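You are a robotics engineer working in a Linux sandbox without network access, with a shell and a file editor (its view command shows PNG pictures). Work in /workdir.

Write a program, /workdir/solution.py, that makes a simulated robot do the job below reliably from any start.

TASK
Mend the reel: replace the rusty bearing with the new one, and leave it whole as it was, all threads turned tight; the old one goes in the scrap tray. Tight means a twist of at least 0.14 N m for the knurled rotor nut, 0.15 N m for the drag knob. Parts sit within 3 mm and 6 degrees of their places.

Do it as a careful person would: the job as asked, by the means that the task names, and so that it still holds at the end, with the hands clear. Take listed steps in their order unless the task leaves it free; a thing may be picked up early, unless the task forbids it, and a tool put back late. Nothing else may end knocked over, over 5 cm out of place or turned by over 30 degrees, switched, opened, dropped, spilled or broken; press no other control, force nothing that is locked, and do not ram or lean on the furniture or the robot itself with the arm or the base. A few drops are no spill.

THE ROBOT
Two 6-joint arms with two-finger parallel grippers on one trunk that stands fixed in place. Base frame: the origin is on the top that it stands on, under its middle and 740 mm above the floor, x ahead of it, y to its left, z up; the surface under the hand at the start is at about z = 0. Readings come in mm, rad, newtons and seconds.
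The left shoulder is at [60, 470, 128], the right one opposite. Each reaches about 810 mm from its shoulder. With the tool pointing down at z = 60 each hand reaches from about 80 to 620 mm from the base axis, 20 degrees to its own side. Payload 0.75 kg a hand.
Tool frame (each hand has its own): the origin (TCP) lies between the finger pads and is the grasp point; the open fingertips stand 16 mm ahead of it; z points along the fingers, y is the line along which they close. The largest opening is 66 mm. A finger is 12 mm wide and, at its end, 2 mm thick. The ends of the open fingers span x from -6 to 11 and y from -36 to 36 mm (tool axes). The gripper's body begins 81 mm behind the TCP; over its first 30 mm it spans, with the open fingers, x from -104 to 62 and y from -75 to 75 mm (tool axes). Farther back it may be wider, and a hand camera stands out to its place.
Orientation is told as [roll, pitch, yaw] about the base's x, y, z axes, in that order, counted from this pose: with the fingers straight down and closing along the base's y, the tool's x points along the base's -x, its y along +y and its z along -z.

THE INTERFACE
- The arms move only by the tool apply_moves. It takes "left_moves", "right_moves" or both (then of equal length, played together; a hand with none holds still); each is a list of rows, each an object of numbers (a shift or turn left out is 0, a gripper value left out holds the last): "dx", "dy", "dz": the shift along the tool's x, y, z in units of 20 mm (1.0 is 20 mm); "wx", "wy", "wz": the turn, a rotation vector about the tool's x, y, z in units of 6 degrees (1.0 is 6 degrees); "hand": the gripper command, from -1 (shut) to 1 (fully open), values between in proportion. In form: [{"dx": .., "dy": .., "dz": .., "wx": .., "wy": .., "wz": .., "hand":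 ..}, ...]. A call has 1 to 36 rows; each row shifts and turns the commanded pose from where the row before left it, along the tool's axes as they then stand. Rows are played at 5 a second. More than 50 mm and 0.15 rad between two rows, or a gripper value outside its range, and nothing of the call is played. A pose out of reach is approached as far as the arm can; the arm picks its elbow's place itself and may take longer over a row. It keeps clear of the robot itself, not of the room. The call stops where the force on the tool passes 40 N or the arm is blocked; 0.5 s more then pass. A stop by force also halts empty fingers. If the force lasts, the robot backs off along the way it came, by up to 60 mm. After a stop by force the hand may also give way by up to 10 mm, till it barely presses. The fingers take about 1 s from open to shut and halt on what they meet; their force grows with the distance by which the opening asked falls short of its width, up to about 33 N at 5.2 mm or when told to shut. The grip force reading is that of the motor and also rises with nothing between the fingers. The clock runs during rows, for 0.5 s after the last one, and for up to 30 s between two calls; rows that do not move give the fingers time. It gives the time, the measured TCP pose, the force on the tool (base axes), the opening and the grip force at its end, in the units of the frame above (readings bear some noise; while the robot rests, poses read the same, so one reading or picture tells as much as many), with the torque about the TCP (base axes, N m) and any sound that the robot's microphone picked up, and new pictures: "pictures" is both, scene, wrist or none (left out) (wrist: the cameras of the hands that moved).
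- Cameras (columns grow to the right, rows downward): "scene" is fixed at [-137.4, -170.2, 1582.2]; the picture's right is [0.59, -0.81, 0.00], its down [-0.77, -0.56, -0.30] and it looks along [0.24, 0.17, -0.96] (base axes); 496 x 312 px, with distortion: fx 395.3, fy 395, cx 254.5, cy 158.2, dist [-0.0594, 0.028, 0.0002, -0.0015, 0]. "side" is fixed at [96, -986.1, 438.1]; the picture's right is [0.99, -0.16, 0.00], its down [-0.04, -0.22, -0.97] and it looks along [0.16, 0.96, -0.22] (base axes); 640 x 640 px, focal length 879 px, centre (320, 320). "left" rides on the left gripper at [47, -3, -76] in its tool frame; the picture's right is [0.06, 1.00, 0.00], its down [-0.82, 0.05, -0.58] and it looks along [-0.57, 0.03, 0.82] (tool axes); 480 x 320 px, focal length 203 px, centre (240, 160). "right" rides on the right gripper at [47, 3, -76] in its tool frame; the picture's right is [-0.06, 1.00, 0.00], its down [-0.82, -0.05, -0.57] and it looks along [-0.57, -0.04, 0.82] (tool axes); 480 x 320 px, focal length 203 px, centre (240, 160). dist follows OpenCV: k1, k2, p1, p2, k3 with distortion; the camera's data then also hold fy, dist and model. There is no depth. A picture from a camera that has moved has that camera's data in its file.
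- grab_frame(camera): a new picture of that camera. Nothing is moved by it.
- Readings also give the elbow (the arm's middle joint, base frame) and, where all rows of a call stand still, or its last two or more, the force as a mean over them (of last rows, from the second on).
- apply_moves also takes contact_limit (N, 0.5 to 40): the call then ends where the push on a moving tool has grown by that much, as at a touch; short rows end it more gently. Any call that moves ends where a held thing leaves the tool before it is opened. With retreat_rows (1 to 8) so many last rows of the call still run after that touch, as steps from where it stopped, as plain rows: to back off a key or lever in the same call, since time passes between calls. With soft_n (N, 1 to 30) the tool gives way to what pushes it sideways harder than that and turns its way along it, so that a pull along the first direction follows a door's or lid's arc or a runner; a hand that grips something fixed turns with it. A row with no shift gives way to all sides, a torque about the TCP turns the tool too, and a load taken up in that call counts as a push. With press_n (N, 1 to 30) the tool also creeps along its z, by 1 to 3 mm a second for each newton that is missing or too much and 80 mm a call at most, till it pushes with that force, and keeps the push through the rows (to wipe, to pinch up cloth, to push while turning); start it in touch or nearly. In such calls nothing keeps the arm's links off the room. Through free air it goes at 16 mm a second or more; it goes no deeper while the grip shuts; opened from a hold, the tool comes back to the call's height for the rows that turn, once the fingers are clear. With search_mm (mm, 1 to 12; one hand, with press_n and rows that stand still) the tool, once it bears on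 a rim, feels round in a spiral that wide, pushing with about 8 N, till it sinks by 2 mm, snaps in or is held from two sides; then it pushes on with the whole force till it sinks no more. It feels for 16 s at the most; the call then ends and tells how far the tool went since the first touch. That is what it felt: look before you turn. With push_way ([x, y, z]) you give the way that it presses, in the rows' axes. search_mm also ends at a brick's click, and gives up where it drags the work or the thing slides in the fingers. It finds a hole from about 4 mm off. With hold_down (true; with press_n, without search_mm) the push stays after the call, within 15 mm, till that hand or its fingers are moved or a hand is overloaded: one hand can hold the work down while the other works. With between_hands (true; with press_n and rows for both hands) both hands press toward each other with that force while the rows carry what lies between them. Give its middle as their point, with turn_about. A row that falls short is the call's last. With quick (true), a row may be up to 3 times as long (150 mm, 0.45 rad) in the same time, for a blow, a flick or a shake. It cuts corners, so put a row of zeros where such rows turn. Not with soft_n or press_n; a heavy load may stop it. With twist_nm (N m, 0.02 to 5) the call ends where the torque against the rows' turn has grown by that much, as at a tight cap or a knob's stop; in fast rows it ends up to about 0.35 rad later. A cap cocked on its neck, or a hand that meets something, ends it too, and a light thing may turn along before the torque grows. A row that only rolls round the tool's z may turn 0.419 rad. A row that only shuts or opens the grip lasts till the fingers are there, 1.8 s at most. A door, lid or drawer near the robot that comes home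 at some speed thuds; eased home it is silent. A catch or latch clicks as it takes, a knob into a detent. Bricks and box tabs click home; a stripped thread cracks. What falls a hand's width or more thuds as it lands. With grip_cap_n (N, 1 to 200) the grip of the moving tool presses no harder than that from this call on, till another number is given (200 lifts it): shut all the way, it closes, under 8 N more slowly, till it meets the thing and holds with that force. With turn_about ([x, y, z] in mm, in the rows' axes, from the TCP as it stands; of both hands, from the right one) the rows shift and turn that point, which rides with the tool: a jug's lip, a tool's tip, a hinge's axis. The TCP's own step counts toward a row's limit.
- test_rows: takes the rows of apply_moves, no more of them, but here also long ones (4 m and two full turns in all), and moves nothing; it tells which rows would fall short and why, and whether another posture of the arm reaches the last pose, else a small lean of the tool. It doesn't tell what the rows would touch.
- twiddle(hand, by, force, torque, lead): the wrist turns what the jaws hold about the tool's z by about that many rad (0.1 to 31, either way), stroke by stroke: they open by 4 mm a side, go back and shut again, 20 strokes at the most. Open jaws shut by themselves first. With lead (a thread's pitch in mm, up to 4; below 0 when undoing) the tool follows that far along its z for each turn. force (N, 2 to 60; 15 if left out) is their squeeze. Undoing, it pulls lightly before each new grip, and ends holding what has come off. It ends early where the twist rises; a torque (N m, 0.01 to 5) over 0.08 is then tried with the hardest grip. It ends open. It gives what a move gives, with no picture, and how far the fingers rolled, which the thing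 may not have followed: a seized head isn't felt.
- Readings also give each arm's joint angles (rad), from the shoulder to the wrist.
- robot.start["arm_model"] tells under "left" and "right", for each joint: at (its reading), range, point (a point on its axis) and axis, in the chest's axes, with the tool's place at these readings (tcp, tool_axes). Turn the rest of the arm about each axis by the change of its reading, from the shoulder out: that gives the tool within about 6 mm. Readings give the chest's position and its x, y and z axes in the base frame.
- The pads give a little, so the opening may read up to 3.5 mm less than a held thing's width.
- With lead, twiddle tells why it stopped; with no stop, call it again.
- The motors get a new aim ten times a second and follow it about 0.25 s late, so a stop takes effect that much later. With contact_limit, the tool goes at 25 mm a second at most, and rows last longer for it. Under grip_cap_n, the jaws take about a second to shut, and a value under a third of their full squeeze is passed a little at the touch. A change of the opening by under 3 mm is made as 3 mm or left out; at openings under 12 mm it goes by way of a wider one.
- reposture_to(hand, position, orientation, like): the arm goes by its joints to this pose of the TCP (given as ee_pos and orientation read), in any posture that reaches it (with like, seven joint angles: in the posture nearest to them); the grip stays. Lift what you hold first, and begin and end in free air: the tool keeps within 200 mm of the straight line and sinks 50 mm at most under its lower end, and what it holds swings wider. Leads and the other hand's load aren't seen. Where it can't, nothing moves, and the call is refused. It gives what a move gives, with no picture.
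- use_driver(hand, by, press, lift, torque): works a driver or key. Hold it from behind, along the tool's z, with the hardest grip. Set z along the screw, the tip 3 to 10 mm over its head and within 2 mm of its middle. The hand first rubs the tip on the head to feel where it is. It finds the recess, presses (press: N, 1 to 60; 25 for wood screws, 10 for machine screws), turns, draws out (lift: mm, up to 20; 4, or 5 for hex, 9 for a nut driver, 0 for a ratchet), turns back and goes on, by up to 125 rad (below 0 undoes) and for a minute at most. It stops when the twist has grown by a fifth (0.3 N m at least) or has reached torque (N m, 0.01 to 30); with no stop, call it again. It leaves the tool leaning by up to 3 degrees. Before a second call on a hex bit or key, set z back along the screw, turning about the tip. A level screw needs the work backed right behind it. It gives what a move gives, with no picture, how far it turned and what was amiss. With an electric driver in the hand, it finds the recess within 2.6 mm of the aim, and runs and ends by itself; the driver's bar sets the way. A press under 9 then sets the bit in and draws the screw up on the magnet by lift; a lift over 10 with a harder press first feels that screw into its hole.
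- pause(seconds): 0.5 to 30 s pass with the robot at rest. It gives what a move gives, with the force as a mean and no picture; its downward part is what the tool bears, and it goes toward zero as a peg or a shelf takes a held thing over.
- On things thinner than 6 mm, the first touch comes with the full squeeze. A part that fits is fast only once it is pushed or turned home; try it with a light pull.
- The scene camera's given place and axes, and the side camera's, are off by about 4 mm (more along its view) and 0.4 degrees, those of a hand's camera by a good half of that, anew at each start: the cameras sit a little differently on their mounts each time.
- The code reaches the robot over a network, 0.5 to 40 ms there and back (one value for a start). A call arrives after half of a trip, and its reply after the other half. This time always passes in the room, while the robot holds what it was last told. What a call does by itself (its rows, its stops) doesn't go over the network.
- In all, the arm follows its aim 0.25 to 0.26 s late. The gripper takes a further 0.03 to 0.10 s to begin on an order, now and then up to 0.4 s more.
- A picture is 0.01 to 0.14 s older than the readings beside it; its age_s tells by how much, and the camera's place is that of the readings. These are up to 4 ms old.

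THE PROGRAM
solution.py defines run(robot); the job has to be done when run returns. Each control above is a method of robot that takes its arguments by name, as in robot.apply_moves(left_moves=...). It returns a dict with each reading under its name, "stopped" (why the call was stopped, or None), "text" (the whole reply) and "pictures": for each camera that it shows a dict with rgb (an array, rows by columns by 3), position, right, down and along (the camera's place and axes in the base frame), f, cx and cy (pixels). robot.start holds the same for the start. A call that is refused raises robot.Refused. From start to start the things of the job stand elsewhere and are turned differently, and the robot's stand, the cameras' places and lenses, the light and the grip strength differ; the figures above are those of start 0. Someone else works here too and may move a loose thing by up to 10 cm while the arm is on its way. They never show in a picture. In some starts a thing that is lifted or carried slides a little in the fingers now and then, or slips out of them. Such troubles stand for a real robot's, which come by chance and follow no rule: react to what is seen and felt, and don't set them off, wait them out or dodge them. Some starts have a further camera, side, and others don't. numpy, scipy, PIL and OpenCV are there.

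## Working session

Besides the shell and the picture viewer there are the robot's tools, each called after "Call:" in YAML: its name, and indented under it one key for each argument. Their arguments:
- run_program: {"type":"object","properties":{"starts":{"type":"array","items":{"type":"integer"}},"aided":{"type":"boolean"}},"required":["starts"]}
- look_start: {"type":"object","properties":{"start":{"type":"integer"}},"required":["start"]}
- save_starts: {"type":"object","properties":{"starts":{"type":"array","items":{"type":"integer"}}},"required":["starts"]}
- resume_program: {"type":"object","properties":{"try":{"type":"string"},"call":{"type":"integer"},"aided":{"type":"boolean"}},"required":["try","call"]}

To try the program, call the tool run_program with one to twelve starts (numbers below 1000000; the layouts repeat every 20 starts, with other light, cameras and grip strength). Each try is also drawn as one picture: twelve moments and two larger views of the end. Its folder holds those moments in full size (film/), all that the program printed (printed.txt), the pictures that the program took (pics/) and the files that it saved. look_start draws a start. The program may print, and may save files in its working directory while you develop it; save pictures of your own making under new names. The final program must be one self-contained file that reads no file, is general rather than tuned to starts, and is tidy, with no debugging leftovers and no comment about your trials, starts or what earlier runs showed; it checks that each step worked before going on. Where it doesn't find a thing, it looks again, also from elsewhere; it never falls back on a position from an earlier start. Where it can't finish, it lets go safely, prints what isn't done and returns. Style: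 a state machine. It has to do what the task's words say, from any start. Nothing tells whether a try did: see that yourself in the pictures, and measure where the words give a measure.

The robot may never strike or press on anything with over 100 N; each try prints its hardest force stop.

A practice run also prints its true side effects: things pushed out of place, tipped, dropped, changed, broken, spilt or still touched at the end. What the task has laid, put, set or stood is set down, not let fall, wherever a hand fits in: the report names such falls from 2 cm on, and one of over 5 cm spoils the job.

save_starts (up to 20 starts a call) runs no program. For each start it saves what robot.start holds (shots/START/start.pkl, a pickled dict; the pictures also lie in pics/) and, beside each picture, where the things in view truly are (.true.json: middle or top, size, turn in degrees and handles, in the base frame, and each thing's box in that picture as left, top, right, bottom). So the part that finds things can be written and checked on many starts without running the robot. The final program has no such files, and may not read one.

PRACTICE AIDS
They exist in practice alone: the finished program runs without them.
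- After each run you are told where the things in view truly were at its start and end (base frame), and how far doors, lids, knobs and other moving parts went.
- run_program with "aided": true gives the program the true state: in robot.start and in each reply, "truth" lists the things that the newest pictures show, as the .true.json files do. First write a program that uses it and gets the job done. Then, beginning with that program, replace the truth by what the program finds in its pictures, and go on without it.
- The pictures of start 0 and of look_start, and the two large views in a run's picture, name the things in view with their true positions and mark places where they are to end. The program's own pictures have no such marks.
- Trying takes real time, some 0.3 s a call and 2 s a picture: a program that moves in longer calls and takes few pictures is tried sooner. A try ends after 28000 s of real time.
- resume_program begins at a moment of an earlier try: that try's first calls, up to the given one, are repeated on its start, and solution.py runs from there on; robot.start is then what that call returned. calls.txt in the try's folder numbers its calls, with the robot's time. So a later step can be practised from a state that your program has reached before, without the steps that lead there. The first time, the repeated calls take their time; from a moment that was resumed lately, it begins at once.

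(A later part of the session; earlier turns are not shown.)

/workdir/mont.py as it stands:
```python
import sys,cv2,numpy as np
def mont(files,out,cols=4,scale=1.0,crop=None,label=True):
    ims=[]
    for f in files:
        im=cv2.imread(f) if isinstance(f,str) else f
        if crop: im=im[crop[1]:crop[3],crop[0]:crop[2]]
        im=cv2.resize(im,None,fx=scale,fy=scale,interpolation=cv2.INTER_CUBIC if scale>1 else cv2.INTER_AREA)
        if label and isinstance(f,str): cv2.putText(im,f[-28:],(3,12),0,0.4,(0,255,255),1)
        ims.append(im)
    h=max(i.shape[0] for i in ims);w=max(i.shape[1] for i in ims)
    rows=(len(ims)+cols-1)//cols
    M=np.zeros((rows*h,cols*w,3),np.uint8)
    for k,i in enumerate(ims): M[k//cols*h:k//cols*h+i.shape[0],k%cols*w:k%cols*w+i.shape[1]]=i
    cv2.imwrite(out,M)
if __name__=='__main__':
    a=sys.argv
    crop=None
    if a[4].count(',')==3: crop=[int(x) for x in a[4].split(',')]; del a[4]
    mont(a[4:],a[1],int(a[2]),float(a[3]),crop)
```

View /workdir/v/a.jpg

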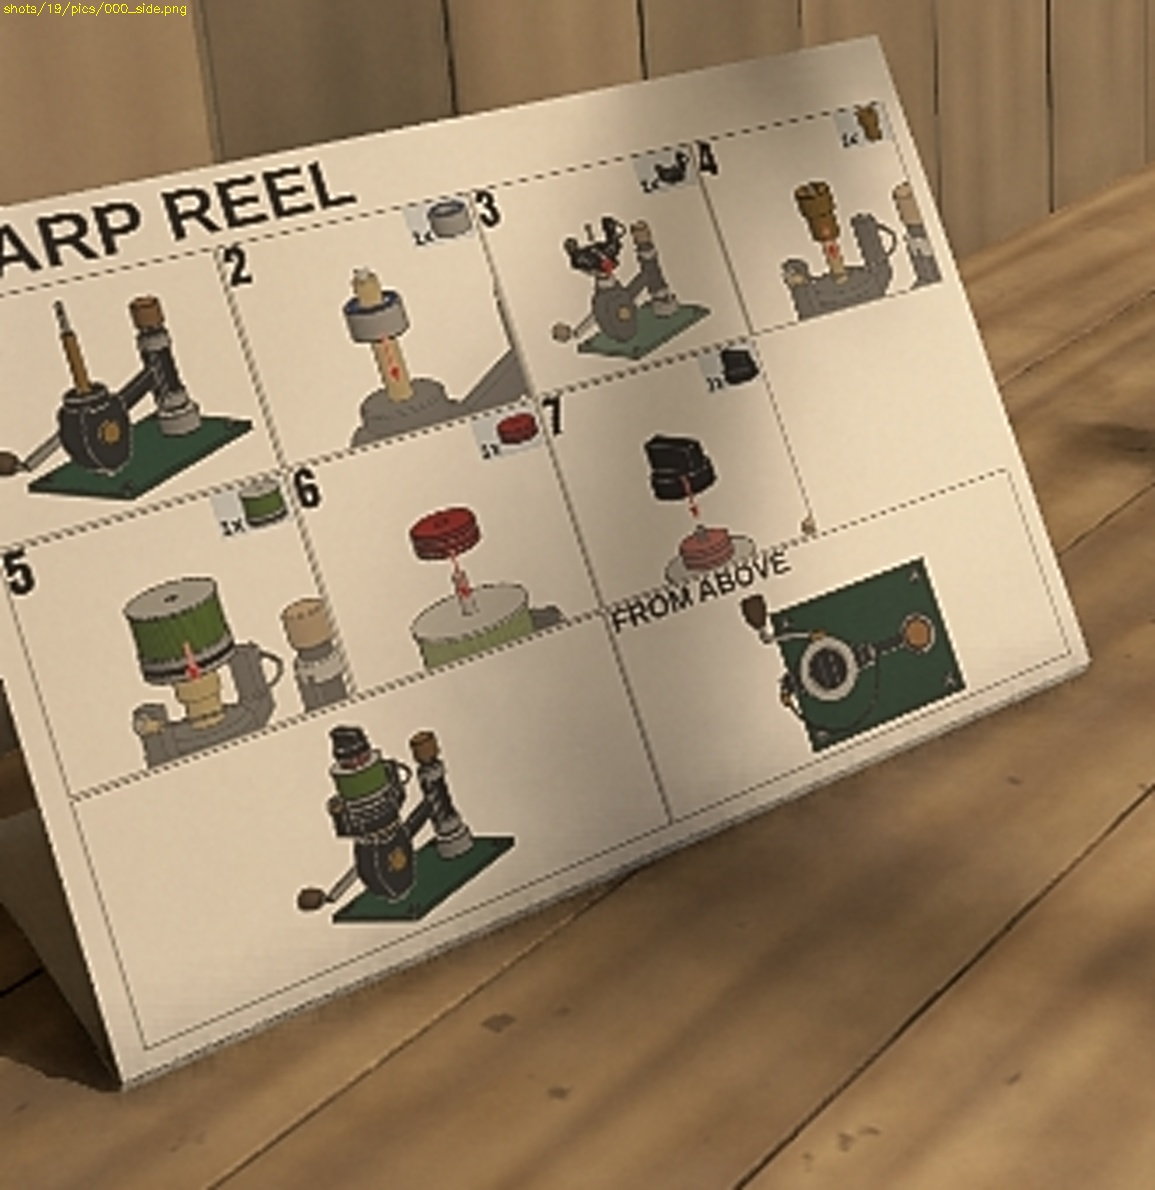

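View /workdir/v/b.jpg

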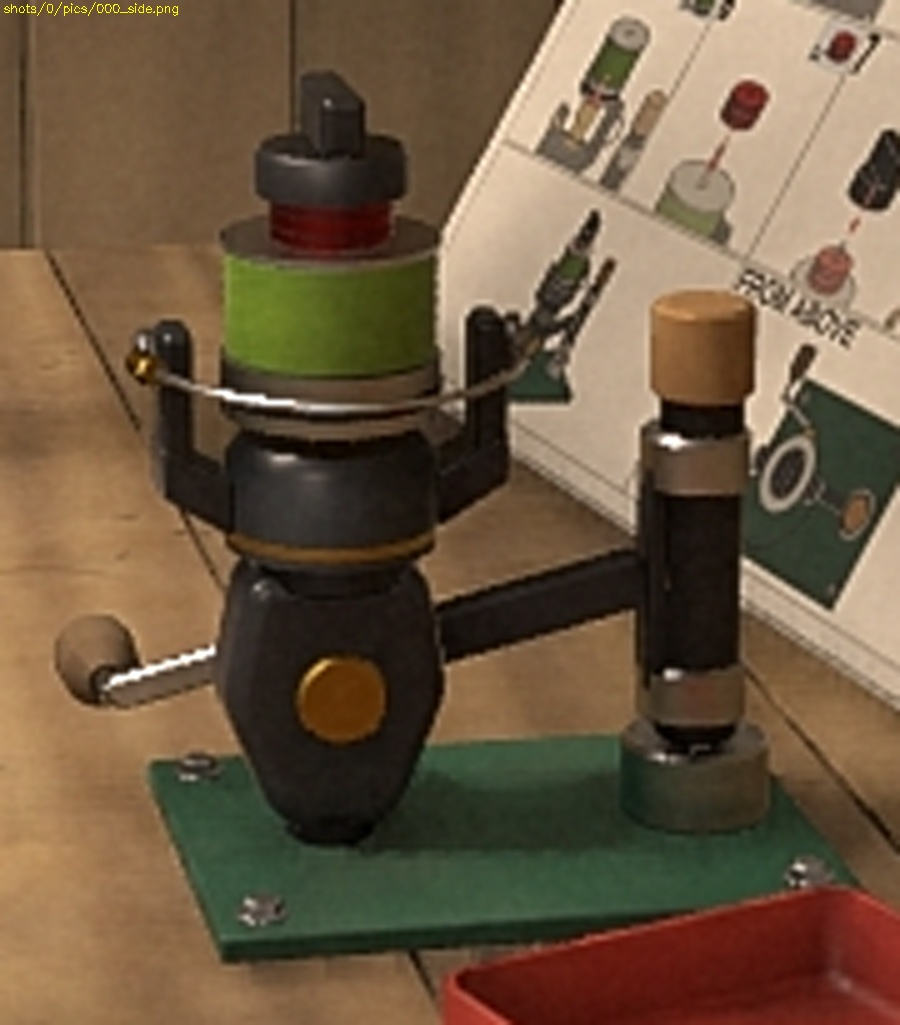

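```bash
cd /workdir; mkdir -p exp; cat > exp/base.py <<'E'
import numpy as np, pickle, cv2, os, sys, time
from scipy.spatial.transform import Rotation as Rot
np.set_printoptions(precision=2,suppress=True,linewidth=200)
R0=np.diag([-1.,1,-1])
def rpy2R(o): return Rot.from_euler('xyz',o).as_matrix()@R0
def down(yaw,pitch=0,roll=0): return rpy2R(np.radians([roll,pitch,yaw]))
LOG=[]
class Bot:
    def __init__(s,robot):
        s.r=robot; s.last=robot.start; LOG.append(('start',{},robot.start,None))
        s.cmd={h:s.pose(h) for h in('left','right')}
    def pose(s,h): return np.array(s.last[h+'_ee_pos'],float),rpy2R(s.last[h+'_orientation'])
    def call(s,name,tag='',**k):
        r=getattr(s.r,name)(**k)
        if 'left_ee_pos' in r: s.last=r
        LOG.append((name+':'+tag,k,r,{h:(p.copy(),R.copy()) for h,(p,R) in s.cmd.items()}))
        return r
    def rows(s,h,p,R,step=25,rstep=0.12):
        p0,Ra=s.cmd[h]; rv=Rot.from_matrix(Ra.T@R).as_rotvec()
        n=max(1,int(np.ceil(max(np.linalg.norm(p-p0)/step,np.linalg.norm(rv)/rstep))))
        out=[]
        for i in range(n):
            Ri=Ra@Rot.from_rotvec(rv*i/n).as_matrix()
            d=Ri.T@(p-p0)/n/20; w=np.degrees(rv/n)/6
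            out.append(dict(dx=float(d[0]),dy=float(d[1]),dz=float(d[2]),wx=float(w[0]),wy=float(w[1]),wz=float(w[2])))
        return out
    def go(s,h,p,R=None,step=25,rstep=0.12,tag='',wait=0,**k):
        p=np.array(p,float)
        if R is None: R=s.cmd[h][1]
        rows=s.rows(h,p,R,step,rstep)+[{'dx':0.}]*wait; s.cmd[h]=(p,R)
        while len(rows)>36:
            s.call('apply_moves',**{h+'_moves':rows[:36]}); rows=rows[36:]
        r=s.call('apply_moves',tag,**{h+'_moves':rows},**k)
        s.show(h,tag); return r
    def show(s,h,tag=''):
        r=s.last; p,R=s.cmd[h]; q,Q=s.pose(h)
        print(len(LOG)-1,tag,'t',r['t'],'pos',q,'err',q-p,'rerr',np.degrees(Rot.from_matrix(Q@R.T).as_rotvec()),'F',r[h+'_ft_force'],'T',r[h+'_ft_torque'],'w',r[h+'_width'],r[h+'_finger_force'],r['stopped'])
    def grip(s,h,w,n=1,**k):
        r=s.call('apply_moves','grip',**{h+'_moves':[{'hand':max(-1,min(1,w/33-1))}]*n},**k); s.show(h,'grip'); return r
    def settle(s,h,p,R,n=2,**k):
        p=np.array(p,float)
        for i in range(n):
            q,Q=s.pose(h); cp,cR=s.cmd[h]
            r=s.go(h,cp+p-q,R@Q.T@cR,tag='settle',**(k if i==n-1 else {}))
        return r
    def pic(s,c,tag=''): return s.call('grab_frame',tag,camera=c)
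def run(robot):
    try: main(Bot(robot))
    finally: pickle.dump(LOG,open('log.pkl','wb'))
E
cat > exp/e1.py <<'E'
def main(b):
    print(os.getcwd(), sys.version, cv2.__version__, np.__version__)
    print(b.last['truth'])
    h='left'
    c=np.array([300,100,0.])
    for i in range(3): b.go(h,b.cmd[h][0])
    r=b.go(h,c+[0,0,280],down(0),pictures='wrist'); print(r['text']); print(r.keys()); print(r['truth'])
    for i in range(2): b.go(h,b.cmd[h][0])
    for yaw in (-45,-90,-135,-180):
        b.go(h,c+[0,0,270],down(yaw),pictures='wrist')
    b.go(h,c+[0,0,250],down(-90),pictures='both')
    r=b.pic('side'); print(r['text'],r.keys())
    for ax in range(3):
        for sg in (1,1,1,1,1,1,1,1,-1,-1,-1,-1,-1,-1,-1,-1):
            d=np.zeros(3); d[ax]=sg
            b.go(h,b.cmd[h][0]+d,tag=f'step{ax}{sg}')
    b.pic('left')
    r=b.call('test_rows',left_moves=[dict(dx=-30.)]); print(r)
E
cat exp/base.py exp/e1.py > solution.py
```

```text
(no output)
```

Call:
run_program:
  starts: [0]
  aided: true

```text
start 0: the program ran to its end; ended at 51 s after 62 calls; force stops 0; side effects: none; picture: runs/002_start0/film.png
truly, at the start (base frame, mm): new bearing middle [173.0, -117.0, 8.0], turned -44.0 degrees; reel rotor middle [300.0, 84.0, 120.0], turned -90.0 degrees; loaded spool middle [300.0, 100.0, 149.0], turned -90.0 degrees; drag pack middle [300.0, 100.0, 178.0], turned -90.0 degrees; drag knob middle [300.0, 100.0, 198.0], turned -90.0 degrees; scrap tray inside top [369.0, -74.0, 4.0], turned 19.0 degrees; scrap tray middle [369.0, -74.0, 15.0], turned 19.0 degrees
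truly, at the end (base frame, mm): new bearing middle [173.0, -117.0, 8.0], turned -44.0 degrees; reel rotor middle [300.0, 84.0, 120.0], turned -90.0 degrees; loaded spool middle [300.0, 100.0, 149.0], turned -90.0 degrees; drag pack middle [300.0, 100.0, 178.0], turned -90.0 degrees; drag knob middle [300.0, 100.0, 198.0], turned -90.0 degrees; scrap tray inside top [369.0, -74.0, 4.0], turned 19.0 degrees; scrap tray middle [369.0, -74.0, 15.0], turned 19.0 degrees; leaflet middle [543.0, 396.0, 133.0], turned -79.0 degrees
 1.3  2.8] rerr [ 0.11 -0.11 -0.13] F [-2.4, 1.9, -0.5] T [-0.03, 0.0, -0.02] w 65.9 0.0 None
54 step2-1 t 46.9 pos [300.  101.3 259.7] err [0.  1.3 3.7] rerr [ 0.11 -0.11 -0.13] F [0.7, -0.3, 0.7] T [0.07, 0.1, -0.01] w 65.9 0.0 None
55 step2-1 t 47.6 pos [300.1 100.8 258.6] err [0.1 0.8 3.6] rerr [-0.   -0.11 -0.13] F [1.8, -2.1, 3.5] T [0.09, 0.09, 0.01] w 65.9 0.0 None
56 step2-1 t 48.3 pos [300.  100.8 258.4] err [0.  0.8 4.4] rerr [-0.   -0.11 -0.13] F [1.6, -2.9, 3.1] T [0.11, 0.06, 0.01] w 65.9 0.1 None
57 step2-1 t 49.1 pos [300.2 100.7 255.3] err [0.2 0.7 2.3] rerr [ 0.11 -0.11 -0.13] F [2.0, -3.0, 3.4] T [0.11, 0.08, -0.01] w 65.9 0.1 None
58 step2-1 t 49.8 pos [300.3 100.4 254.4] err [0.3 0.4 2.4] rerr [ 0.11 -0.   -0.13] F [2.1, -3.0, 2.8] T [0.08, 0.12, 0.02] w 65.9 0.1 None
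59 step2-1 t 50.5 pos [300.3 100.4 253.4] err [0.3 0.4 2.4] rerr [ 0.11 -0.   -0.13] F [1.8, -2.1, 2.7] T [0.08, 0.06, 0.01] w 65.9 0.0 None
60 step2-1 t 51.2 pos [300.2 100.3 252.4] err [0.2 0.3 2.4] rerr [ 0.11 -0.   -0.13] F [2.8, -2.4, 2.9] T [0.11, 0.04, -0.01] w 65.9 0.0 None
{'stopped': None, 'text': 'left hand would fall short: row 1 (row 1: the arm is stretched; short by 517.0 mm and 0.0 rad; no clear posture reaches the last pose from here)', 'left hand would fall short': 'row 1 (row 1: the arm is stretched; short by 517.0 mm and 0.0 rad; no clear posture reaches the last pose from here)', 'truth': [{'name': 'new bearing', 'centre': [173.0, -117.0, 8.0], 'size': [28.0, 28.0, 16.0], 'yaw': -44.0, 'tilt': 0, 'foot_top_z': [0.0, 16.0]}, {'name': 'reel rotor', 'centre': [300.0, 84.0, 120.0], 'size': [88.0, 104.0, 60.0], 'yaw': -90.0, 'tilt': 0, 'foot_top_z': [90.0, 150.0]}, {'name': 'loaded spool', 'centre': [300.0, 100.0, 149.0], 'size': [58.0, 58.0, 46.0], 'yaw': -90.0, 'tilt': 0, 'foot_top_z': [126.0, 172.0]}, {'name': 'drag pack', 'centre': [300.0, 100.0, 178.0], 'size': [32.0, 32.0, 12.0], 'yaw': -90.0, 'tilt': 0, 'foot_top_z': [172.0, 184.0]}, {'name': 'drag knob', 'centre': [300.0, 100.0, 198.0], 'size': [40.0, 40.0, 28.0], 'yaw': -90.0, 'tilt': 0, 'foot_top_z': [184.0, 212.0]}, {'name': 'scrap tray inside', 'top': [369.0, -74.0, 4.0], 'size': [110.0, 90.0], 'yaw': 19.0}, {'name': 'scrap tray', 'centre': [369.0, -74.0, 15.0], 'size': [120.0, 100.0, 30.0], 'yaw': 19.0, 'tilt': 0, 'foot_top_z': [0.0, 30.0]}, {'name': 'leaflet', 'centre': [543.0, 396.0, 133.0], 'size': [420.0, 193.0, 265.0], 'yaw': -79.0, 'tilt': 0, 'foot_top_z': [0.0, 265.0]}], 'pictures': {}}
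```

```bash
cd /workdir; ls -R runs/002_start0 | head -60; cut -c1-200 runs/002_start0/printed.txt | sed 's/ w 65.9.*//' | head -100; head -5 runs/002_start0/calls.txt
```

```text
runs/002_start0:
calls.txt
film
film.png
log.pkl
pics
printed.txt
solution.py

runs/002_start0/film:
00_0s.png
01_5s.png
02_11s.png
03_16s.png
04_22s.png
05_27s.png
06_27s.png
07_32s.png
08_37s.png
09_42s.png
10_47s.png
11_51s.png

runs/002_start0/pics:
000_left.json
000_left.png
000_right.json
000_right.png
000_scene.json
000_scene.png
000_side.json
000_side.png
004_left.json
004_left.png
008_left.json
008_left.png
009_left.json
009_left.png
010_left.json
010_left.png
012_left.json
012_left.png
013_left.json
013_left.png
013_scene.json
013_scene.png
014_side.json
014_side.png
069_left.json
069_left.png
/workdir/runs/002_start0 3.13.15 (main, Aug  5 2026, 12:25:43) [GCC 15.3.0] 4.12.0 2.3.5
[{'name': 'new bearing', 'centre': [173.0, -117.0, 8.0], 'size': [28.0, 28.0, 16.0], 'yaw': -44.0, 'tilt': 0, 'foot_top_z': [0.0, 16.0]}, {'name': 'reel rotor', 'centre': [300.0, 84.0, 120.0], 'size':
1  t 0.8 pos [250.1 147.2 362.6] err [ 0.1  0.1 -0.1] rerr [ 0.11 -0.06 -0.  ] F [0.6, -1.8, 2.8] T [0.02, 0.03, -0.02]
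2  t 1.5 pos [250.1 147.2 362.6] err [ 0.1  0.1 -0.1] rerr [ 0.11 -0.   -0.  ] F [1.8, -1.1, 2.0] T [-0.01, 0.06, -0.01]
3  t 2.2 pos [250.1 147.2 362.5] err [ 0.1  0.1 -0.2] rerr [ 0.11 -0.   -0.  ] F [1.3, -1.5, 1.5] T [0.02, 0.02, 0.05]
4  t 3.7 pos [297.7 100.3 286.1] err [-2.3  0.3  6.1] rerr [-0.11 -0.17 -0.  ] F [-0.1, 1.1, -0.2] T [0.1, 0.11, 0.01]
t: 3.7
left_ee_pos: [297.7, 100.3, 286.1]
left_orientation: [-0.002, -0.003, 0.0]
left_ft_force: [-0.1, 1.1, -0.2]
left_ft_torque: [0.1, 0.11, 0.01]
left_width: 65.9
left_finger_force: 0.0
left_joint angles: [1.0, 0.33, 0.0, 0.925, -0.002, 1.883, 0.998]
left_elbow: [143.0, 341.0, 393.0]
right_ee_pos: [300.4, -469.5, 326.7]
right_orientation: [0.002, 0.005, -0.002]
right_ft_force: [-0.4, 0.0, -0.3]
right_ft_torque: [-0.01, 0.05, 0.02]
right_width: 65.9
right_finger_force: 0.1
right_joint angles: [0.0, -0.337, 0.0, 1.583, 0.002, 1.901, 0.002]
right_elbow: [16.8, -470.1, 431.0]
left joints allow a turn about the tool's z of: [4.014, -1.92]
chest position: [0.0, -0.0, 128.1]
chest axes: [[1.0, 0.0, 0.0], [0.0, 1.0, 0.0], [0.0, 0.0, 1.0]]
dict_keys(['stopped', 'text', 't', 'left_ee_pos', 'left_orientation', 'left_ft_force', 'left_ft_torque', 'left_width', 'left_finger_force', 'left_joint angles', 'left_elbow', 'right_ee_pos', 'right_or
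[{'name': 'new bearing', 'centre': [173.0, -117.0, 8.0], 'size': [28.0, 28.0, 16.0], 'yaw': -44.0, 'tilt': 0, 'foot_top_z': [0.0, 16.0]}, {'name': 'reel rotor', 'centre': [300.0, 84.0, 120.0], 'size':
5  t 4.5 pos [298.6 100.5 285.8] err [-1.4  0.5  5.8] rerr [-0.23 -0.17 -0.  ] F [-1.0, 0.6, 1.9] T [0.12, 0.08, 0.01]
6  t 5.2 pos [298.6 100.5 285.6] err [-1.4  0.5  5.6] rerr [-0.23 -0.17 -0.  ] F [-0.4, -0.6, 0.8] T [0.14, 0.06, 0.03]
7  t 7.1 pos [300.6  98.  266.6] err [ 0.6 -2.  -3.4] rerr [0.45 0.12 0.19] F [2.8, -4.2, 2.8] T [0.12, 0.11, -0.02]
8  t 9.2 pos [300.6  98.2 266.4] err [ 0.6 -1.8 -3.6] rerr [0.52 0.23 0.22] F [2.5, -3.9, 3.9] T [0.04, 0.05, -0.03]
9  t 11.2 pos [301.1  98.7 266.2] err [ 1.1 -1.3 -3.8] rerr [0.36 0.37 0.18] F [0.3, -0.8, 0.6] T [0.03, -0.01, 0.0]
10  t 13.1 pos [301.4  99.1 266.3] err [ 1.4 -0.9 -3.7] rerr [0.52 0.17 0.32] F [0.6, -0.8, 0.7] T [-0.08, -0.03, 0.0]
11  t 16.4 pos [301.5  97.8 241.8] err [ 1.5 -2.2 -8.2] rerr [ 0.92  0.69 -0.18] F [4.1, -7.0, 2.6] T [0.14, 0.06, -0.02]
taken dict_keys(['stopped', 'text', 'taken', 'truth', 'pictures'])
13 step01 t 17.2 pos [301.4  98.5 242. ] err [ 0.4 -1.5 -8. ] rerr [ 1.09  0.69 -0.12] F [-0.7, -0.5, -2.5] T [-0.1, -0.08, -0.04]
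14 step01 t 17.9 pos [301.4  98.5 242.2] err [-0.6 -1.5 -7.8] rerr [ 1.09  0.69 -0.01] F [0.7, -0.5, -2.2] T [-0.04, 0.0, 0.0]
15 step01 t 18.7 pos [301.7  98.8 242.7] err [-1.3 -1.2 -7.3] rerr [ 1.09  0.69 -0.12] F [-2.2, 2.1, -4.5] T [-0.17, -0.12, 0.0]
16 step01 t 19.4 pos [302.9  99.5 242.7] err [-1.1 -0.5 -7.3] rerr [ 0.97  0.63 -0.06] F [-1.5, 1.9, -2.4] T [-0.09, 0.01, 0.03]
17 step01 t 20.1 pos [304.2  99.7 243.6] err [-0.8 -0.3 -6.4] rerr [ 0.86  0.52 -0.01] F [-1.9, 3.1, -4.2] T [-0.16, -0.07, 0.0]
18 step01 t 20.8 pos [304.3  99.6 243.8] err [-1.7 -0.4 -6.2] rerr [ 0.8   0.52 -0.01] F [-2.0, 2.3, -2.2] T [-0.07, -0.03, 0.01]
19 step01 t 21.6 pos [305.8  99.8 245.9] err [-1.2 -0.2 -4.1] rerr [ 0.57  0.34 -0.01] F [-2.8, 4.6, -3.0] T [-0.13, -0.05, 0.03]
20 step01 t 22.3 pos [306.9  99.9 248.9] err [-1.1 -0.1 -1.1] rerr [ 0.29  0.23 -0.01] F [-3.8, 4.5, -3.5] T [-0.16, -0.04, -0.03]
21 step0-1 t 23.0 pos [307.   99.8 249.1] err [ 0.  -0.2 -0.9] rerr [ 0.29  0.11 -0.01] F [-3.2, 4.5, -3.3] T [-0.09, -0.04, 0.02]
22 step0-1 t 23.7 pos [307.   99.8 249.2] err [ 1.  -0.2 -0.8] rerr [ 0.29  0.11 -0.01] F [-1.2, 1.8, -0.6] T [-0.03, 0.03, -0.03]
23 step0-1 t 24.4 pos [307.   99.8 249.2] err [ 2.  -0.2 -0.8] rerr [ 0.29  0.11 -0.01] F [2.5, -1.6, 1.3] T [-0.03, 0.01, -0.01]
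24 step0-1 t 25.2 pos [306.   99.2 248.5] err [ 2.  -0.8 -1.5] rerr [ 0.4   0.23 -0.07] F [3.6, -3.2, 3.2] T [0.04, 0.1, -0.06]
25 step0-1 t 25.9 pos [304.5  99.3 246.9] err [ 1.5 -0.7 -3.1] rerr [ 0.63  0.29 -0.07] F [3.7, -4.2, 3.5] T [0.11, 0.08, -0.01]
26 step0-1 t 26.6 pos [304.   99.6 245.7] err [ 2.  -0.4 -4.3] rerr [ 0.8   0.4  -0.12] F [2.8, -5.4, 2.8] T [0.15, 0.1, -0.01]
27 step0-1 t 27.4 pos [302.7  99.1 245.2] err [ 1.7 -0.9 -4.8] rerr [ 0.8   0.46 -0.12] F [2.6, -5.8, 3.6] T [0.11, 0.11, -0.03]
28 step0-1 t 28.1 pos [301.5  98.4 245.3] err [ 1.5 -1.6 -4.7] rerr [ 0.92  0.46 -0.12] F [3.8, -4.4, 3.6] T [0.09, 0.09, 0.0]
29 step11 t 28.8 pos [301.4  98.5 245.2] err [ 1.4 -2.5 -4.8] rerr [ 0.92  0.46 -0.12] F [3.9, -5.2, 3.6] T [0.13, 0.09, -0.02]
30 step11 t 29.5 pos [301.3  98.8 244.7] err [ 1.3 -3.2 -5.3] rerr [ 0.97  0.63 -0.12] F [3.2, -4.9, 3.5] T [0.11, 0.11, 0.0]
31 step11 t 30.2 pos [301.6  99.7 242.5] err [ 1.6 -3.3 -7.5] rerr [ 1.2   0.69 -0.12] F [3.6, -6.2, 3.3] T [0.1, 0.1, 0.0]
32 step11 t 31.0 pos [301.  100.9 241.2] err [ 1.  -3.1 -8.8] rerr [ 1.32  0.8  -0.12] F [4.8, -6.9, 3.0] T [0.12, 0.08, 0.01]
33 step11 t 31.7 pos [300.6 101.2 240.7] err [ 0.6 -3.8 -9.3] rerr [ 1.32  0.8  -0.12] F [3.9, -7.4, 3.5] T [0.12, 0.1, 0.0]
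34 step11 t 32.4 pos [301.1 102.4 240.8] err [ 1.1 -3.6 -9.2] rerr [ 1.32  0.8  -0.12] F [3.2, -7.4, 3.5] T [0.11, 0.09, -0.01]
35 step11 t 33.1 pos [300.8 103.9 241. ] err [ 0.8 -3.1 -9. ] rerr [ 1.32  0.8  -0.  ] F [3.3, -7.2, 4.4] T [0.13, 0.07, 0.02]
36 step11 t 33.9 pos [300.7 104.3 241.4] err [ 0.7 -3.7 -8.6] rerr [ 1.32  0.8  -0.  ] F [3.9, -6.4, 3.5] T [0.12, 0.09, -0.01]
37 step1-1 t 34.6 pos [300.6 104.4 241.4] err [ 0.6 -2.6 -8.6] rerr [ 1.32  0.8  -0.  ] F [1.7, -3.8, 0.4] T [0.06, 0.05, 0.03]
38 step1-1 t 35.3 pos [300.7 104.4 241.5] err [ 0.7 -1.6 -8.5] rerr [ 1.32  0.8  -0.  ] F [2.6, -2.9, 1.0] T [0.07, 0.05, 0.02]
39 step1-1 t 36.0 pos [300.7 104.4 241.8] err [ 0.7 -0.6 -8.2] rerr [ 1.32  0.69 -0.  ] F [-0.2, 0.7, -1.8] T [-0.01, 0.02, -0.01]
40 step1-1 t 36.8 pos [300.7 104.4 242. ] err [ 0.7  0.4 -8. ] rerr [ 1.2   0.74 -0.  ] F [0.2, -0.1, -1.3] T [0.0, 0.1, 0.0]
41 step1-1 t 37.5 pos [301.  103.8 243.4] err [ 1.   0.8 -6.6] rerr [ 0.97  0.57 -0.01] F [-2.1, 3.7, -3.7] T [-0.11, -0.07, 0.03]
42 step1-1 t 38.2 pos [300.7 102.3 246.3] err [ 0.7  0.3 -3.7] rerr [ 0.57  0.29 -0.07] F [-2.8, 4.4, -3.1] T [-0.12, -0.07, 0.02]
43 step1-1 t 38.9 pos [300.8 102.1 246.7] err [ 0.8  1.1 -3.3] rerr [ 0.57  0.29 -0.07] F [-2.8, 3.7, -3.8] T [-0.11, -0.05, 0.04]
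44 step1-1 t 39.6 pos [299.9 101.8 246.8] err [-0.1  1.8 -3.2] rerr [ 0.57  0.29 -0.07] F [-1.7, 4.0, -3.5] T [-0.05, -0.08, 0.01]
45 step21 t 40.4 pos [299.8 101.6 248.4] err [-0.2  1.6 -2.6] rerr [ 0.52  0.17 -0.07] F [-2.9, 4.3, -3.2] T [-0.15, -0.09, -0.02]
46 step21 t 41.1 pos [300.1 101.1 250.8] err [ 0.1  1.1 -1.2] rerr [ 0.29  0.11 -0.07] F [-3.8, 5.9, -3.2] T [-0.18, -0.1, -0.03]
47 step21 t 41.8 pos [299.9 101.2 251.5] err [-0.1  1.2 -1.5] rerr [ 0.29  0.11 -0.07] F [-2.2, 5.6, -4.1] T [-0.14, -0.06, 0.0]
48 step21 t 42.5 pos [299.9 101.2 254.4] err [-0.1  1.2  0.4] rerr [ 0.17 -0.   -0.07] F [-3.0, 5.2, -4.4] T [-0.15, -0.07, -0.03]
49 step21 t 43.3 pos [299.9 101.3 255.7] err [-0.1  1.3  0.7] rerr [ 0.17 -0.   -0.07] F [-3.8, 4.7, -5.5] T [-0.11, -0.07, 0.01]
50 step21 t 44.0 pos [299.7 101.3 256.2] err [-0.3  1.3  0.2] rerr [ 0.17 -0.   -0.07] F [-4.7, 5.4, -3.5] T [-0.13, -0.05, -0.01]
51 step21 t 44.7 pos [299.7 101.5 258.9] err [-0.3  1.5  1.9] rerr [ 0.11 -0.   -0.13] F [-3.0, 5.8, -4.1] T [-0.13, -0.1, 0.03]
52 step21 t 45.5 pos [299.9 101.4 259.7] err [-0.1  1.4  1.7] rerr [ 0.11 -0.11 -0.13] F [-4.6, 6.4, -5.0] T [-0.16, -0.07, -0.01]
53 step2-1 t 46.2 pos [299.9 101.3 259.8] err [-0.1  1.3  2.8] rerr [ 0.11 -0.11 -0.13] F [-2.4, 1.9, -0.5] T [-0.03, 0.0, -0.02]
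54 step2-1 t 46.9 pos [300.  101.3 259.7] err [0.  1.3 3.7] rerr [ 0.11 -0.11 -0.13] F [0.7, -0.3, 0.7] T [0.07, 0.1, -0.01]
55 step2-1 t 47.6 pos [300.1 100.8 258.6] err [0.1 0.8 3.6] rerr [-0.   -0.11 -0.13] F [1.8, -2.1, 3.5] T [0.09, 0.09, 0.01]
56 step2-1 t 48.3 pos [300.  100.8 258.4] err [0.  0.8 4.4] rerr [-0.   -0.11 -0.13] F [1.6, -2.9, 3.1] T [0.11, 0.06, 0.01]
57 step2-1 t 49.1 pos [300.2 100.7 255.3] err [0.2 0.7 2.3] rerr [ 0.11 -0.11 -0.13] F [2.0, -3.0, 3.4] T [0.11, 0.08, -0.01]
58 step2-1 t 49.8 pos [300.3 100.4 254.4] err [0.3 0.4 2.4] rerr [ 0.11 -0.   -0.13] F [2.1, -3.0, 2.8] T [0.08, 0.12, 0.02]
59 step2-1 t 50.5 pos [300.3 100.4 253.4] err [0.3 0.4 2.4] rerr [ 0.11 -0.   -0.13] F [1.8, -2.1, 2.7] T [0.08, 0.06, 0.01]
60 step2-1 t 51.2 pos [300.2 100.3 252.4] err [0.2 0.3 2.4] rerr [ 0.11 -0.   -0.13] F [2.8, -2.4, 2.9] T [0.11, 0.04, -0.01]
{'stopped': None, 'text': 'left hand would fall short: row 1 (row 1: the arm is stretched; short by 517.0 mm and 0.0 rad; no clear posture reaches the last pose from here)', 'left hand would fall shor
1 0.8 s apply_moves
2 1.5 s apply_moves
3 2.2 s apply_moves
4 3.7 s apply_moves
5 4.5 s apply_moves
```

```bash
cd /workdir
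python3 mont.py v/a.jpg 2 1.5 runs/002_start0/pics/0{04,08,09,10,12,13}_left.png
```

```text
(no output)
```

View /workdir/v/a.jpg

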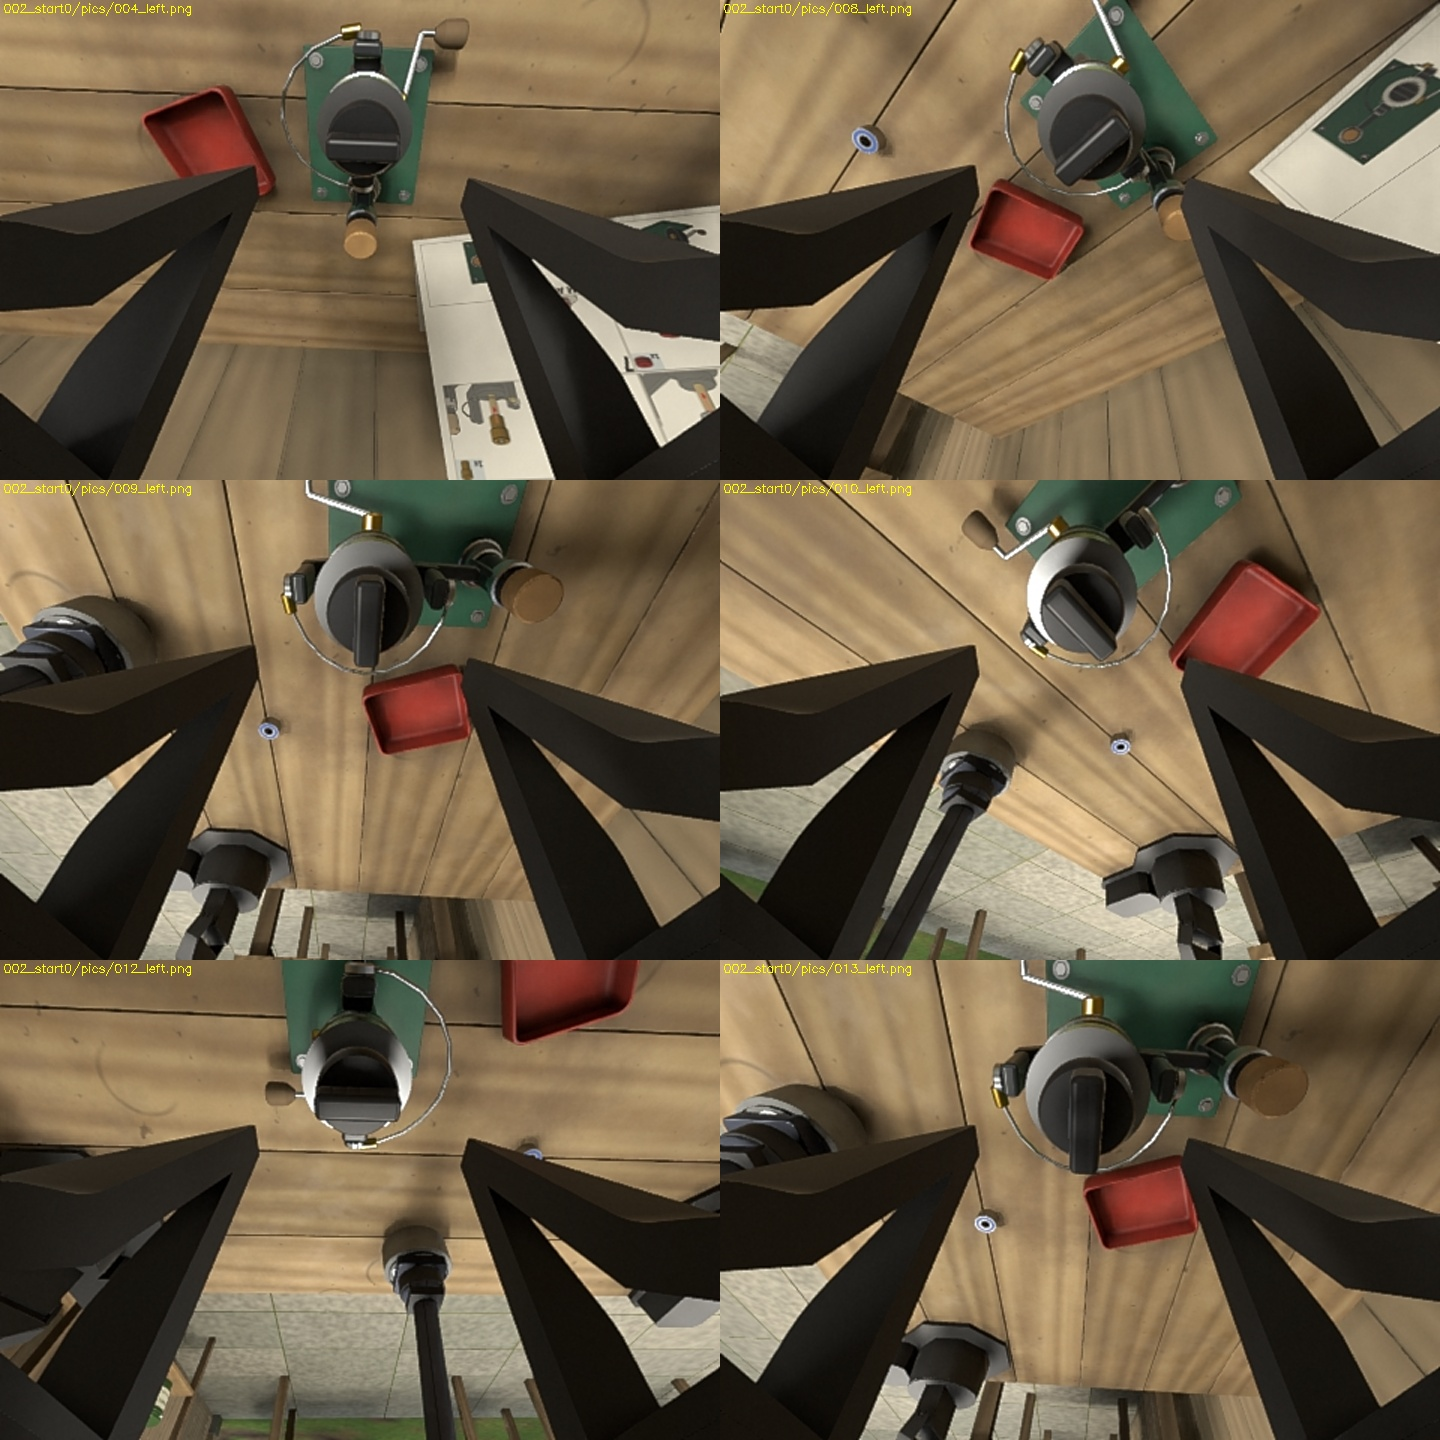

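```bash
cd /workdir; cat > kin.py <<'E'
import numpy as np, pickle, cv2
from scipy.spatial.transform import Rotation as Rot
np.set_printoptions(precision=2,suppress=True,linewidth=200)
R0=np.diag([-1.,1,-1])
def rpy2R(o): return Rot.from_euler('xyz',o).as_matrix()@R0
def rot(v): return cv2.Rodrigues(np.asarray(v,float))[0]
def rv(R): return Rot.from_matrix(R).as_rotvec()
J=[0,1,3,4,5,6]
class Chain:
    def __init__(s,start,h):
        m=start['arm_model'][h]; c=np.array([0,0,128.])
        s.at=np.array(m['at'])[J]; s.pt=np.array(m['point'])[J]+c; s.ax=np.array(m['axis'])[J]
        s.ax/=np.linalg.norm(s.ax,axis=1)[:,None]
        s.tcp=np.array(m['tcp'])+c; s.R=Rot.from_matrix(np.array(m['tool_axes']).T).as_matrix()
    def fk(s,q,jac=False):
        R=np.eye(3);t=np.zeros(3);A=[];P=[]
        for a,p,d in zip(s.ax,s.pt,q-s.at):
            A.append(R@a);P.append(R@p+t)
            r=rot(a*d); t=t+R@(p-r@p); R=R@r
        p=R@s.tcp+t
        if jac:
            A=np.array(A);P=np.array(P)
            return p,R@s.R,np.vstack([np.cross(A,p-P).T,A.T])
        return p,R@s.R
    def ik(s,p,R,q):
        q=np.array(q,float)
        for i in range(20):
            a,B,Jm=s.fk(q,True); e=np.r_[p-a,rv(R@B.T)]
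            d=np.linalg.solve(Jm,e); q+=d*min(1,0.3/max(abs(d).max(),1e-9))
            if abs(d).max()<1e-7: break
        return q
def load(r): return pickle.load(open(f'runs/{r}/log.pkl','rb'))
def back(pic,uv,z):
    d=pic['along']+pic['right']*(uv[0]-pic['cx'])/pic['f']+pic['down']*(uv[1]-pic['cy'])/pic['f']
    return pic['position']+d*(z-pic['position'][2])/d[2]
E
cat > a1.py <<'E'
from kin import *
L=load('002_start0'); ch=Chain(L[0][2],'left')
for i,(n,k,r,c) in enumerate(L):
    if c is None or 'left_ee_pos' not in r: continue
    qm=np.array(r['left_joint angles'])[J]
    q=ch.ik(np.array(r['left_ee_pos']),rpy2R(r['left_orientation']),qm)
    qc=ch.ik(*c['left'],qm)
    if i<14 or i%2==0: print(i,n[12:],'ik-meas',(q-qm)*1e3,'cmd-ik',((qc-q)*1e3).round(1))
    if 'left' in r['pictures']:
        p=r['pictures']['left'];R=rpy2R(r['left_orientation'])
        print('   cam',R.T@(p['position']-r['left_ee_pos']),(R.T@p['right']*1e3),R.T@p['along']*1e3)
s=L[0][2]['pictures']['side']
for uv,z in [((150,765),6),((220,945),6),((198,765),8),((262,908),8),((808,872),8),((703,303),150),((330,240),172),((330,85),212)]:
    print(back(s,(uv[0]/5+270,uv[1]/5+285),z))
s=L[4][2]['pictures']['left']
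for uv,z in [((304,46),6),((434,50),6),((312,201),6),((413,205),6),((316,61),8),((421,63),8),((321,192),8),((404,196),8),((360,243),150),((365,130),172)]:
    print(back(s,(uv[0]/1.5,uv[1]/1.5),z))
E
python3 a1.py
```

```text
1  ik-meas [ 1.38  0.75 -3.34 -1.73  1.1  -0.23] cmd-ik [-0.6 -0.7  0.6  2.2 -1.1  0.5]
2  ik-meas [ 0.92  1.23 -4.03 -0.73  1.83 -0.18] cmd-ik [-0.2 -1.2  1.3  1.2 -1.9  0.4]
3  ik-meas [ 0.92  0.95 -3.24 -0.73  1.31 -0.18] cmd-ik [-0.2 -0.9  0.5  1.2 -1.3  0.4]
4  ik-meas [-0.23  0.94 -1.76  1.15  1.55  0.77] cmd-ik [ -4.7   1.1  19.7   1.5 -17.4  -4.2]
   cam [ 46.67  -3.45 -75.73] [ 59.71 998.2   -0.28] [-573.35   34.54  818.66]
5  ik-meas [-0.7  -1.59  0.12  2.3   0.52 -0.34] cmd-ik [ -2.2   1.6  17.8   0.4 -14.4  -2.1]
6  ik-meas [-0.7  -1.9   1.29  2.3  -0.34 -0.34] cmd-ik [ -2.2   1.9  16.6   0.4 -13.5  -2.1]
7  ik-meas [-0.34 -0.63 -0.69 -0.35  1.4  -0.68] cmd-ik [ -2.4 -11.8   6.2   2.5  -2.1  -5.2]
   cam [ 46.22  -3.36 -75.59] [ 59.84 998.22   1.51] [-572.48   33.05  819.25]
8  ik-meas [-0.8   2.17 -3.22 -0.03  3.06  0.98] cmd-ik [ -1.7 -12.6   6.8   1.5  -3.9  -5.2]
   cam [ 45.99  -2.93 -75.38] [ 59.37 998.24   0.54] [-574.31   33.62  817.94]
9  ik-meas [-0.75  0.16  0.54 -0.89 -0.12  0.79] cmd-ik [  1.3 -10.9   3.5  -2.   -1.4  -2.3]
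   cam [ 46.39  -1.8  -75.49] [ 60.1  998.19   1.82] [-574.47   33.17  817.83]
10  ik-meas [ 0.08 -0.54  1.26 -1.15 -0.36  0.55] cmd-ik [  0.5 -10.6   3.4   2.4  -2.   -4.5]
   cam [ 47.48  -1.81 -75.63] [ 59.85 998.29   0.24] [-576.31   34.31  816.56]
11  ik-meas [-0.26 -0.41  1.23  0.82 -0.58 -0.77] cmd-ik [  0.7 -21.7   4.7  -1.3  -3.    3.6]
   cam [ 45.71  -2.65 -75.55] [ 60.4  998.09   0.89] [-573.3    34.02  818.58]
13 step01 ik-meas [-0.2  -0.87  1.27  1.18 -1.66 -0.97] cmd-ik [ -1.2 -19.    1.3   0.3  -4.8   0.9]
14 step01 ik-meas [-0.22  1.27  0.39  1.23 -0.92  1.02] cmd-ik [ -3.1 -16.9  -1.2   0.3  -4.4  -3. ]
16 step01 ik-meas [-0.35 -0.3   2.04  1.37 -2.22 -1.11] cmd-ik [ -2.8 -10.7  -8.7   0.1  -0.8  -1.6]
18 step01 ik-meas [-0.09  0.32  1.34  1.32 -1.75  1.11] cmd-ik [ -3.8  -6.7 -10.9   0.2   1.   -3.6]
20 step01 ik-meas [-0.68  0.5  -0.27  2.07  0.42  0.61] cmd-ik [-1.9 -2.3 -0.3 -0.6 -3.8 -1.8]
22 step0-1 ik-meas [ 0.01  0.38 -0.12  0.38  0.28  0.97] cmd-ik [ 1.1 -6.8  7.6  1.1 -6.   1.5]
24 step0-1 ik-meas [-0.63  1.94 -1.08  0.96  1.46  0.45] cmd-ik [  2.5 -13.   14.4   0.6  -9.5   3.8]
26 step0-1 ik-meas [-0.77  0.07  0.29 -0.4   0.46  0.11] cmd-ik [  2.4 -15.7   8.9   1.9  -8.8   4.9]
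28 step0-1 ik-meas [ 0.5   0.12 -0.4  -0.55  1.34  0.36] cmd-ik [ -0.  -20.2  14.3   2.1 -11.9   2.5]
30 step11 ik-meas [-0.49 -0.11 -1.    1.43  1.64 -0.24] cmd-ik [ -1.5 -26.9  22.2   0.1 -15.6   0.6]
32 step11 ik-meas [-0.15  0.06  0.22  0.61  0.91 -1.97] cmd-ik [ -2.4 -28.8  13.1   0.9 -11.2  -0.2]
34 step11 ik-meas [-0.18 -0.11  1.34  0.55 -0.04 -2.  ] cmd-ik [ -2.8 -30.4  13.9   1.  -10.4  -0.6]
36 step11 ik-meas [-0.8  -0.1  -1.22  0.56  0.51  0.38] cmd-ik [ -3.8 -30.1  15.4   1.  -12.1  -3.6]
38 step1-1 ik-meas [-0.92  1.62 -1.14  0.56  0.71  0.26] cmd-ik [ -1.1 -23.2   5.4   1.   -9.2  -0.9]
40 step1-1 ik-meas [-1.04  0.14 -0.65  0.82 -0.52  0.16] cmd-ik [  1.5 -14.9  -5.1   0.7  -4.7   1.7]
42 step1-1 ik-meas [ 0.87 -0.95  2.29  0.2  -1.96  1.84] cmd-ik [ 1.1 -7.  -2.1  1.3 -2.   2.5]
44 step1-1 ik-meas [-1.   -0.68  2.2   0.22 -0.14 -0.02] cmd-ik [  1.5  -0.4 -10.3   1.3  -0.4   2.9]
46 step21 ik-meas [-0.61  0.28  1.2   0.44 -0.92  0.37] cmd-ik [ 1.1  0.1 -4.3  1.1 -1.1  2.5]
48 step21 ik-meas [-0.09 -0.    1.39 -0.15  0.4   0.76] cmd-ik [ 0.6  2.  -1.6  1.7 -2.9  2.1]
50 step21 ik-meas [ 0.17 -1.32  1.26 -0.15 -2.15  1.  ] cmd-ik [ 0.3  3.  -3.8  1.7 -1.7  1.8]
52 step21 ik-meas [ 0.17  0.22 -0.97 -1.32 -0.39 -0.26] cmd-ik [ 0.3  3.2  1.   2.8 -4.8  3.1]
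54 step2-1 ik-meas [ 0.11  0.81 -1.85 -1.32 -0.1  -0.33] cmd-ik [  0.4   0.9  11.3   2.8 -12.7   3.2]
56 step2-1 ik-meas [ 0.23  0.    0.79 -0.2   0.39  0.04] cmd-ik [  0.2   0.   15.    1.7 -13.9   2.8]
58 step2-1 ik-meas [-0.11  1.01 -1.11  0.4   2.06 -0.16] cmd-ik [  0.6  -2.6  12.    1.1 -11.1   3. ]
60 step2-1 ik-meas [ 0.2  -0.47  0.89  0.4  -1.47  0.17] cmd-ik [  0.3  -2.6  12.    1.1 -11.1   2.7]
[258.03 152.33   6.  ]
[257.19  24.52   6.  ]
[270.32 144.88   8.  ]
[270.67  41.5    8.  ]
[413.82  41.98   8.  ]
[393.78  83.59 150.  ]
[294.4   78.85 172.  ]
[294.38  79.62 212.  ]
[271.25  42.28   6.  ]
[266.9  170.78   6.  ]
[442.91  44.84   6.  ]
[440.76 177.79   6.  ]
[283.19  54.03   8.  ]
[278.61 159.53   8.  ]
[428.17  57.01   8.  ]
[427.37 163.67   8.  ]
[403.14 105.71 150.  ]
[302.75 102.79 172.  ]
```

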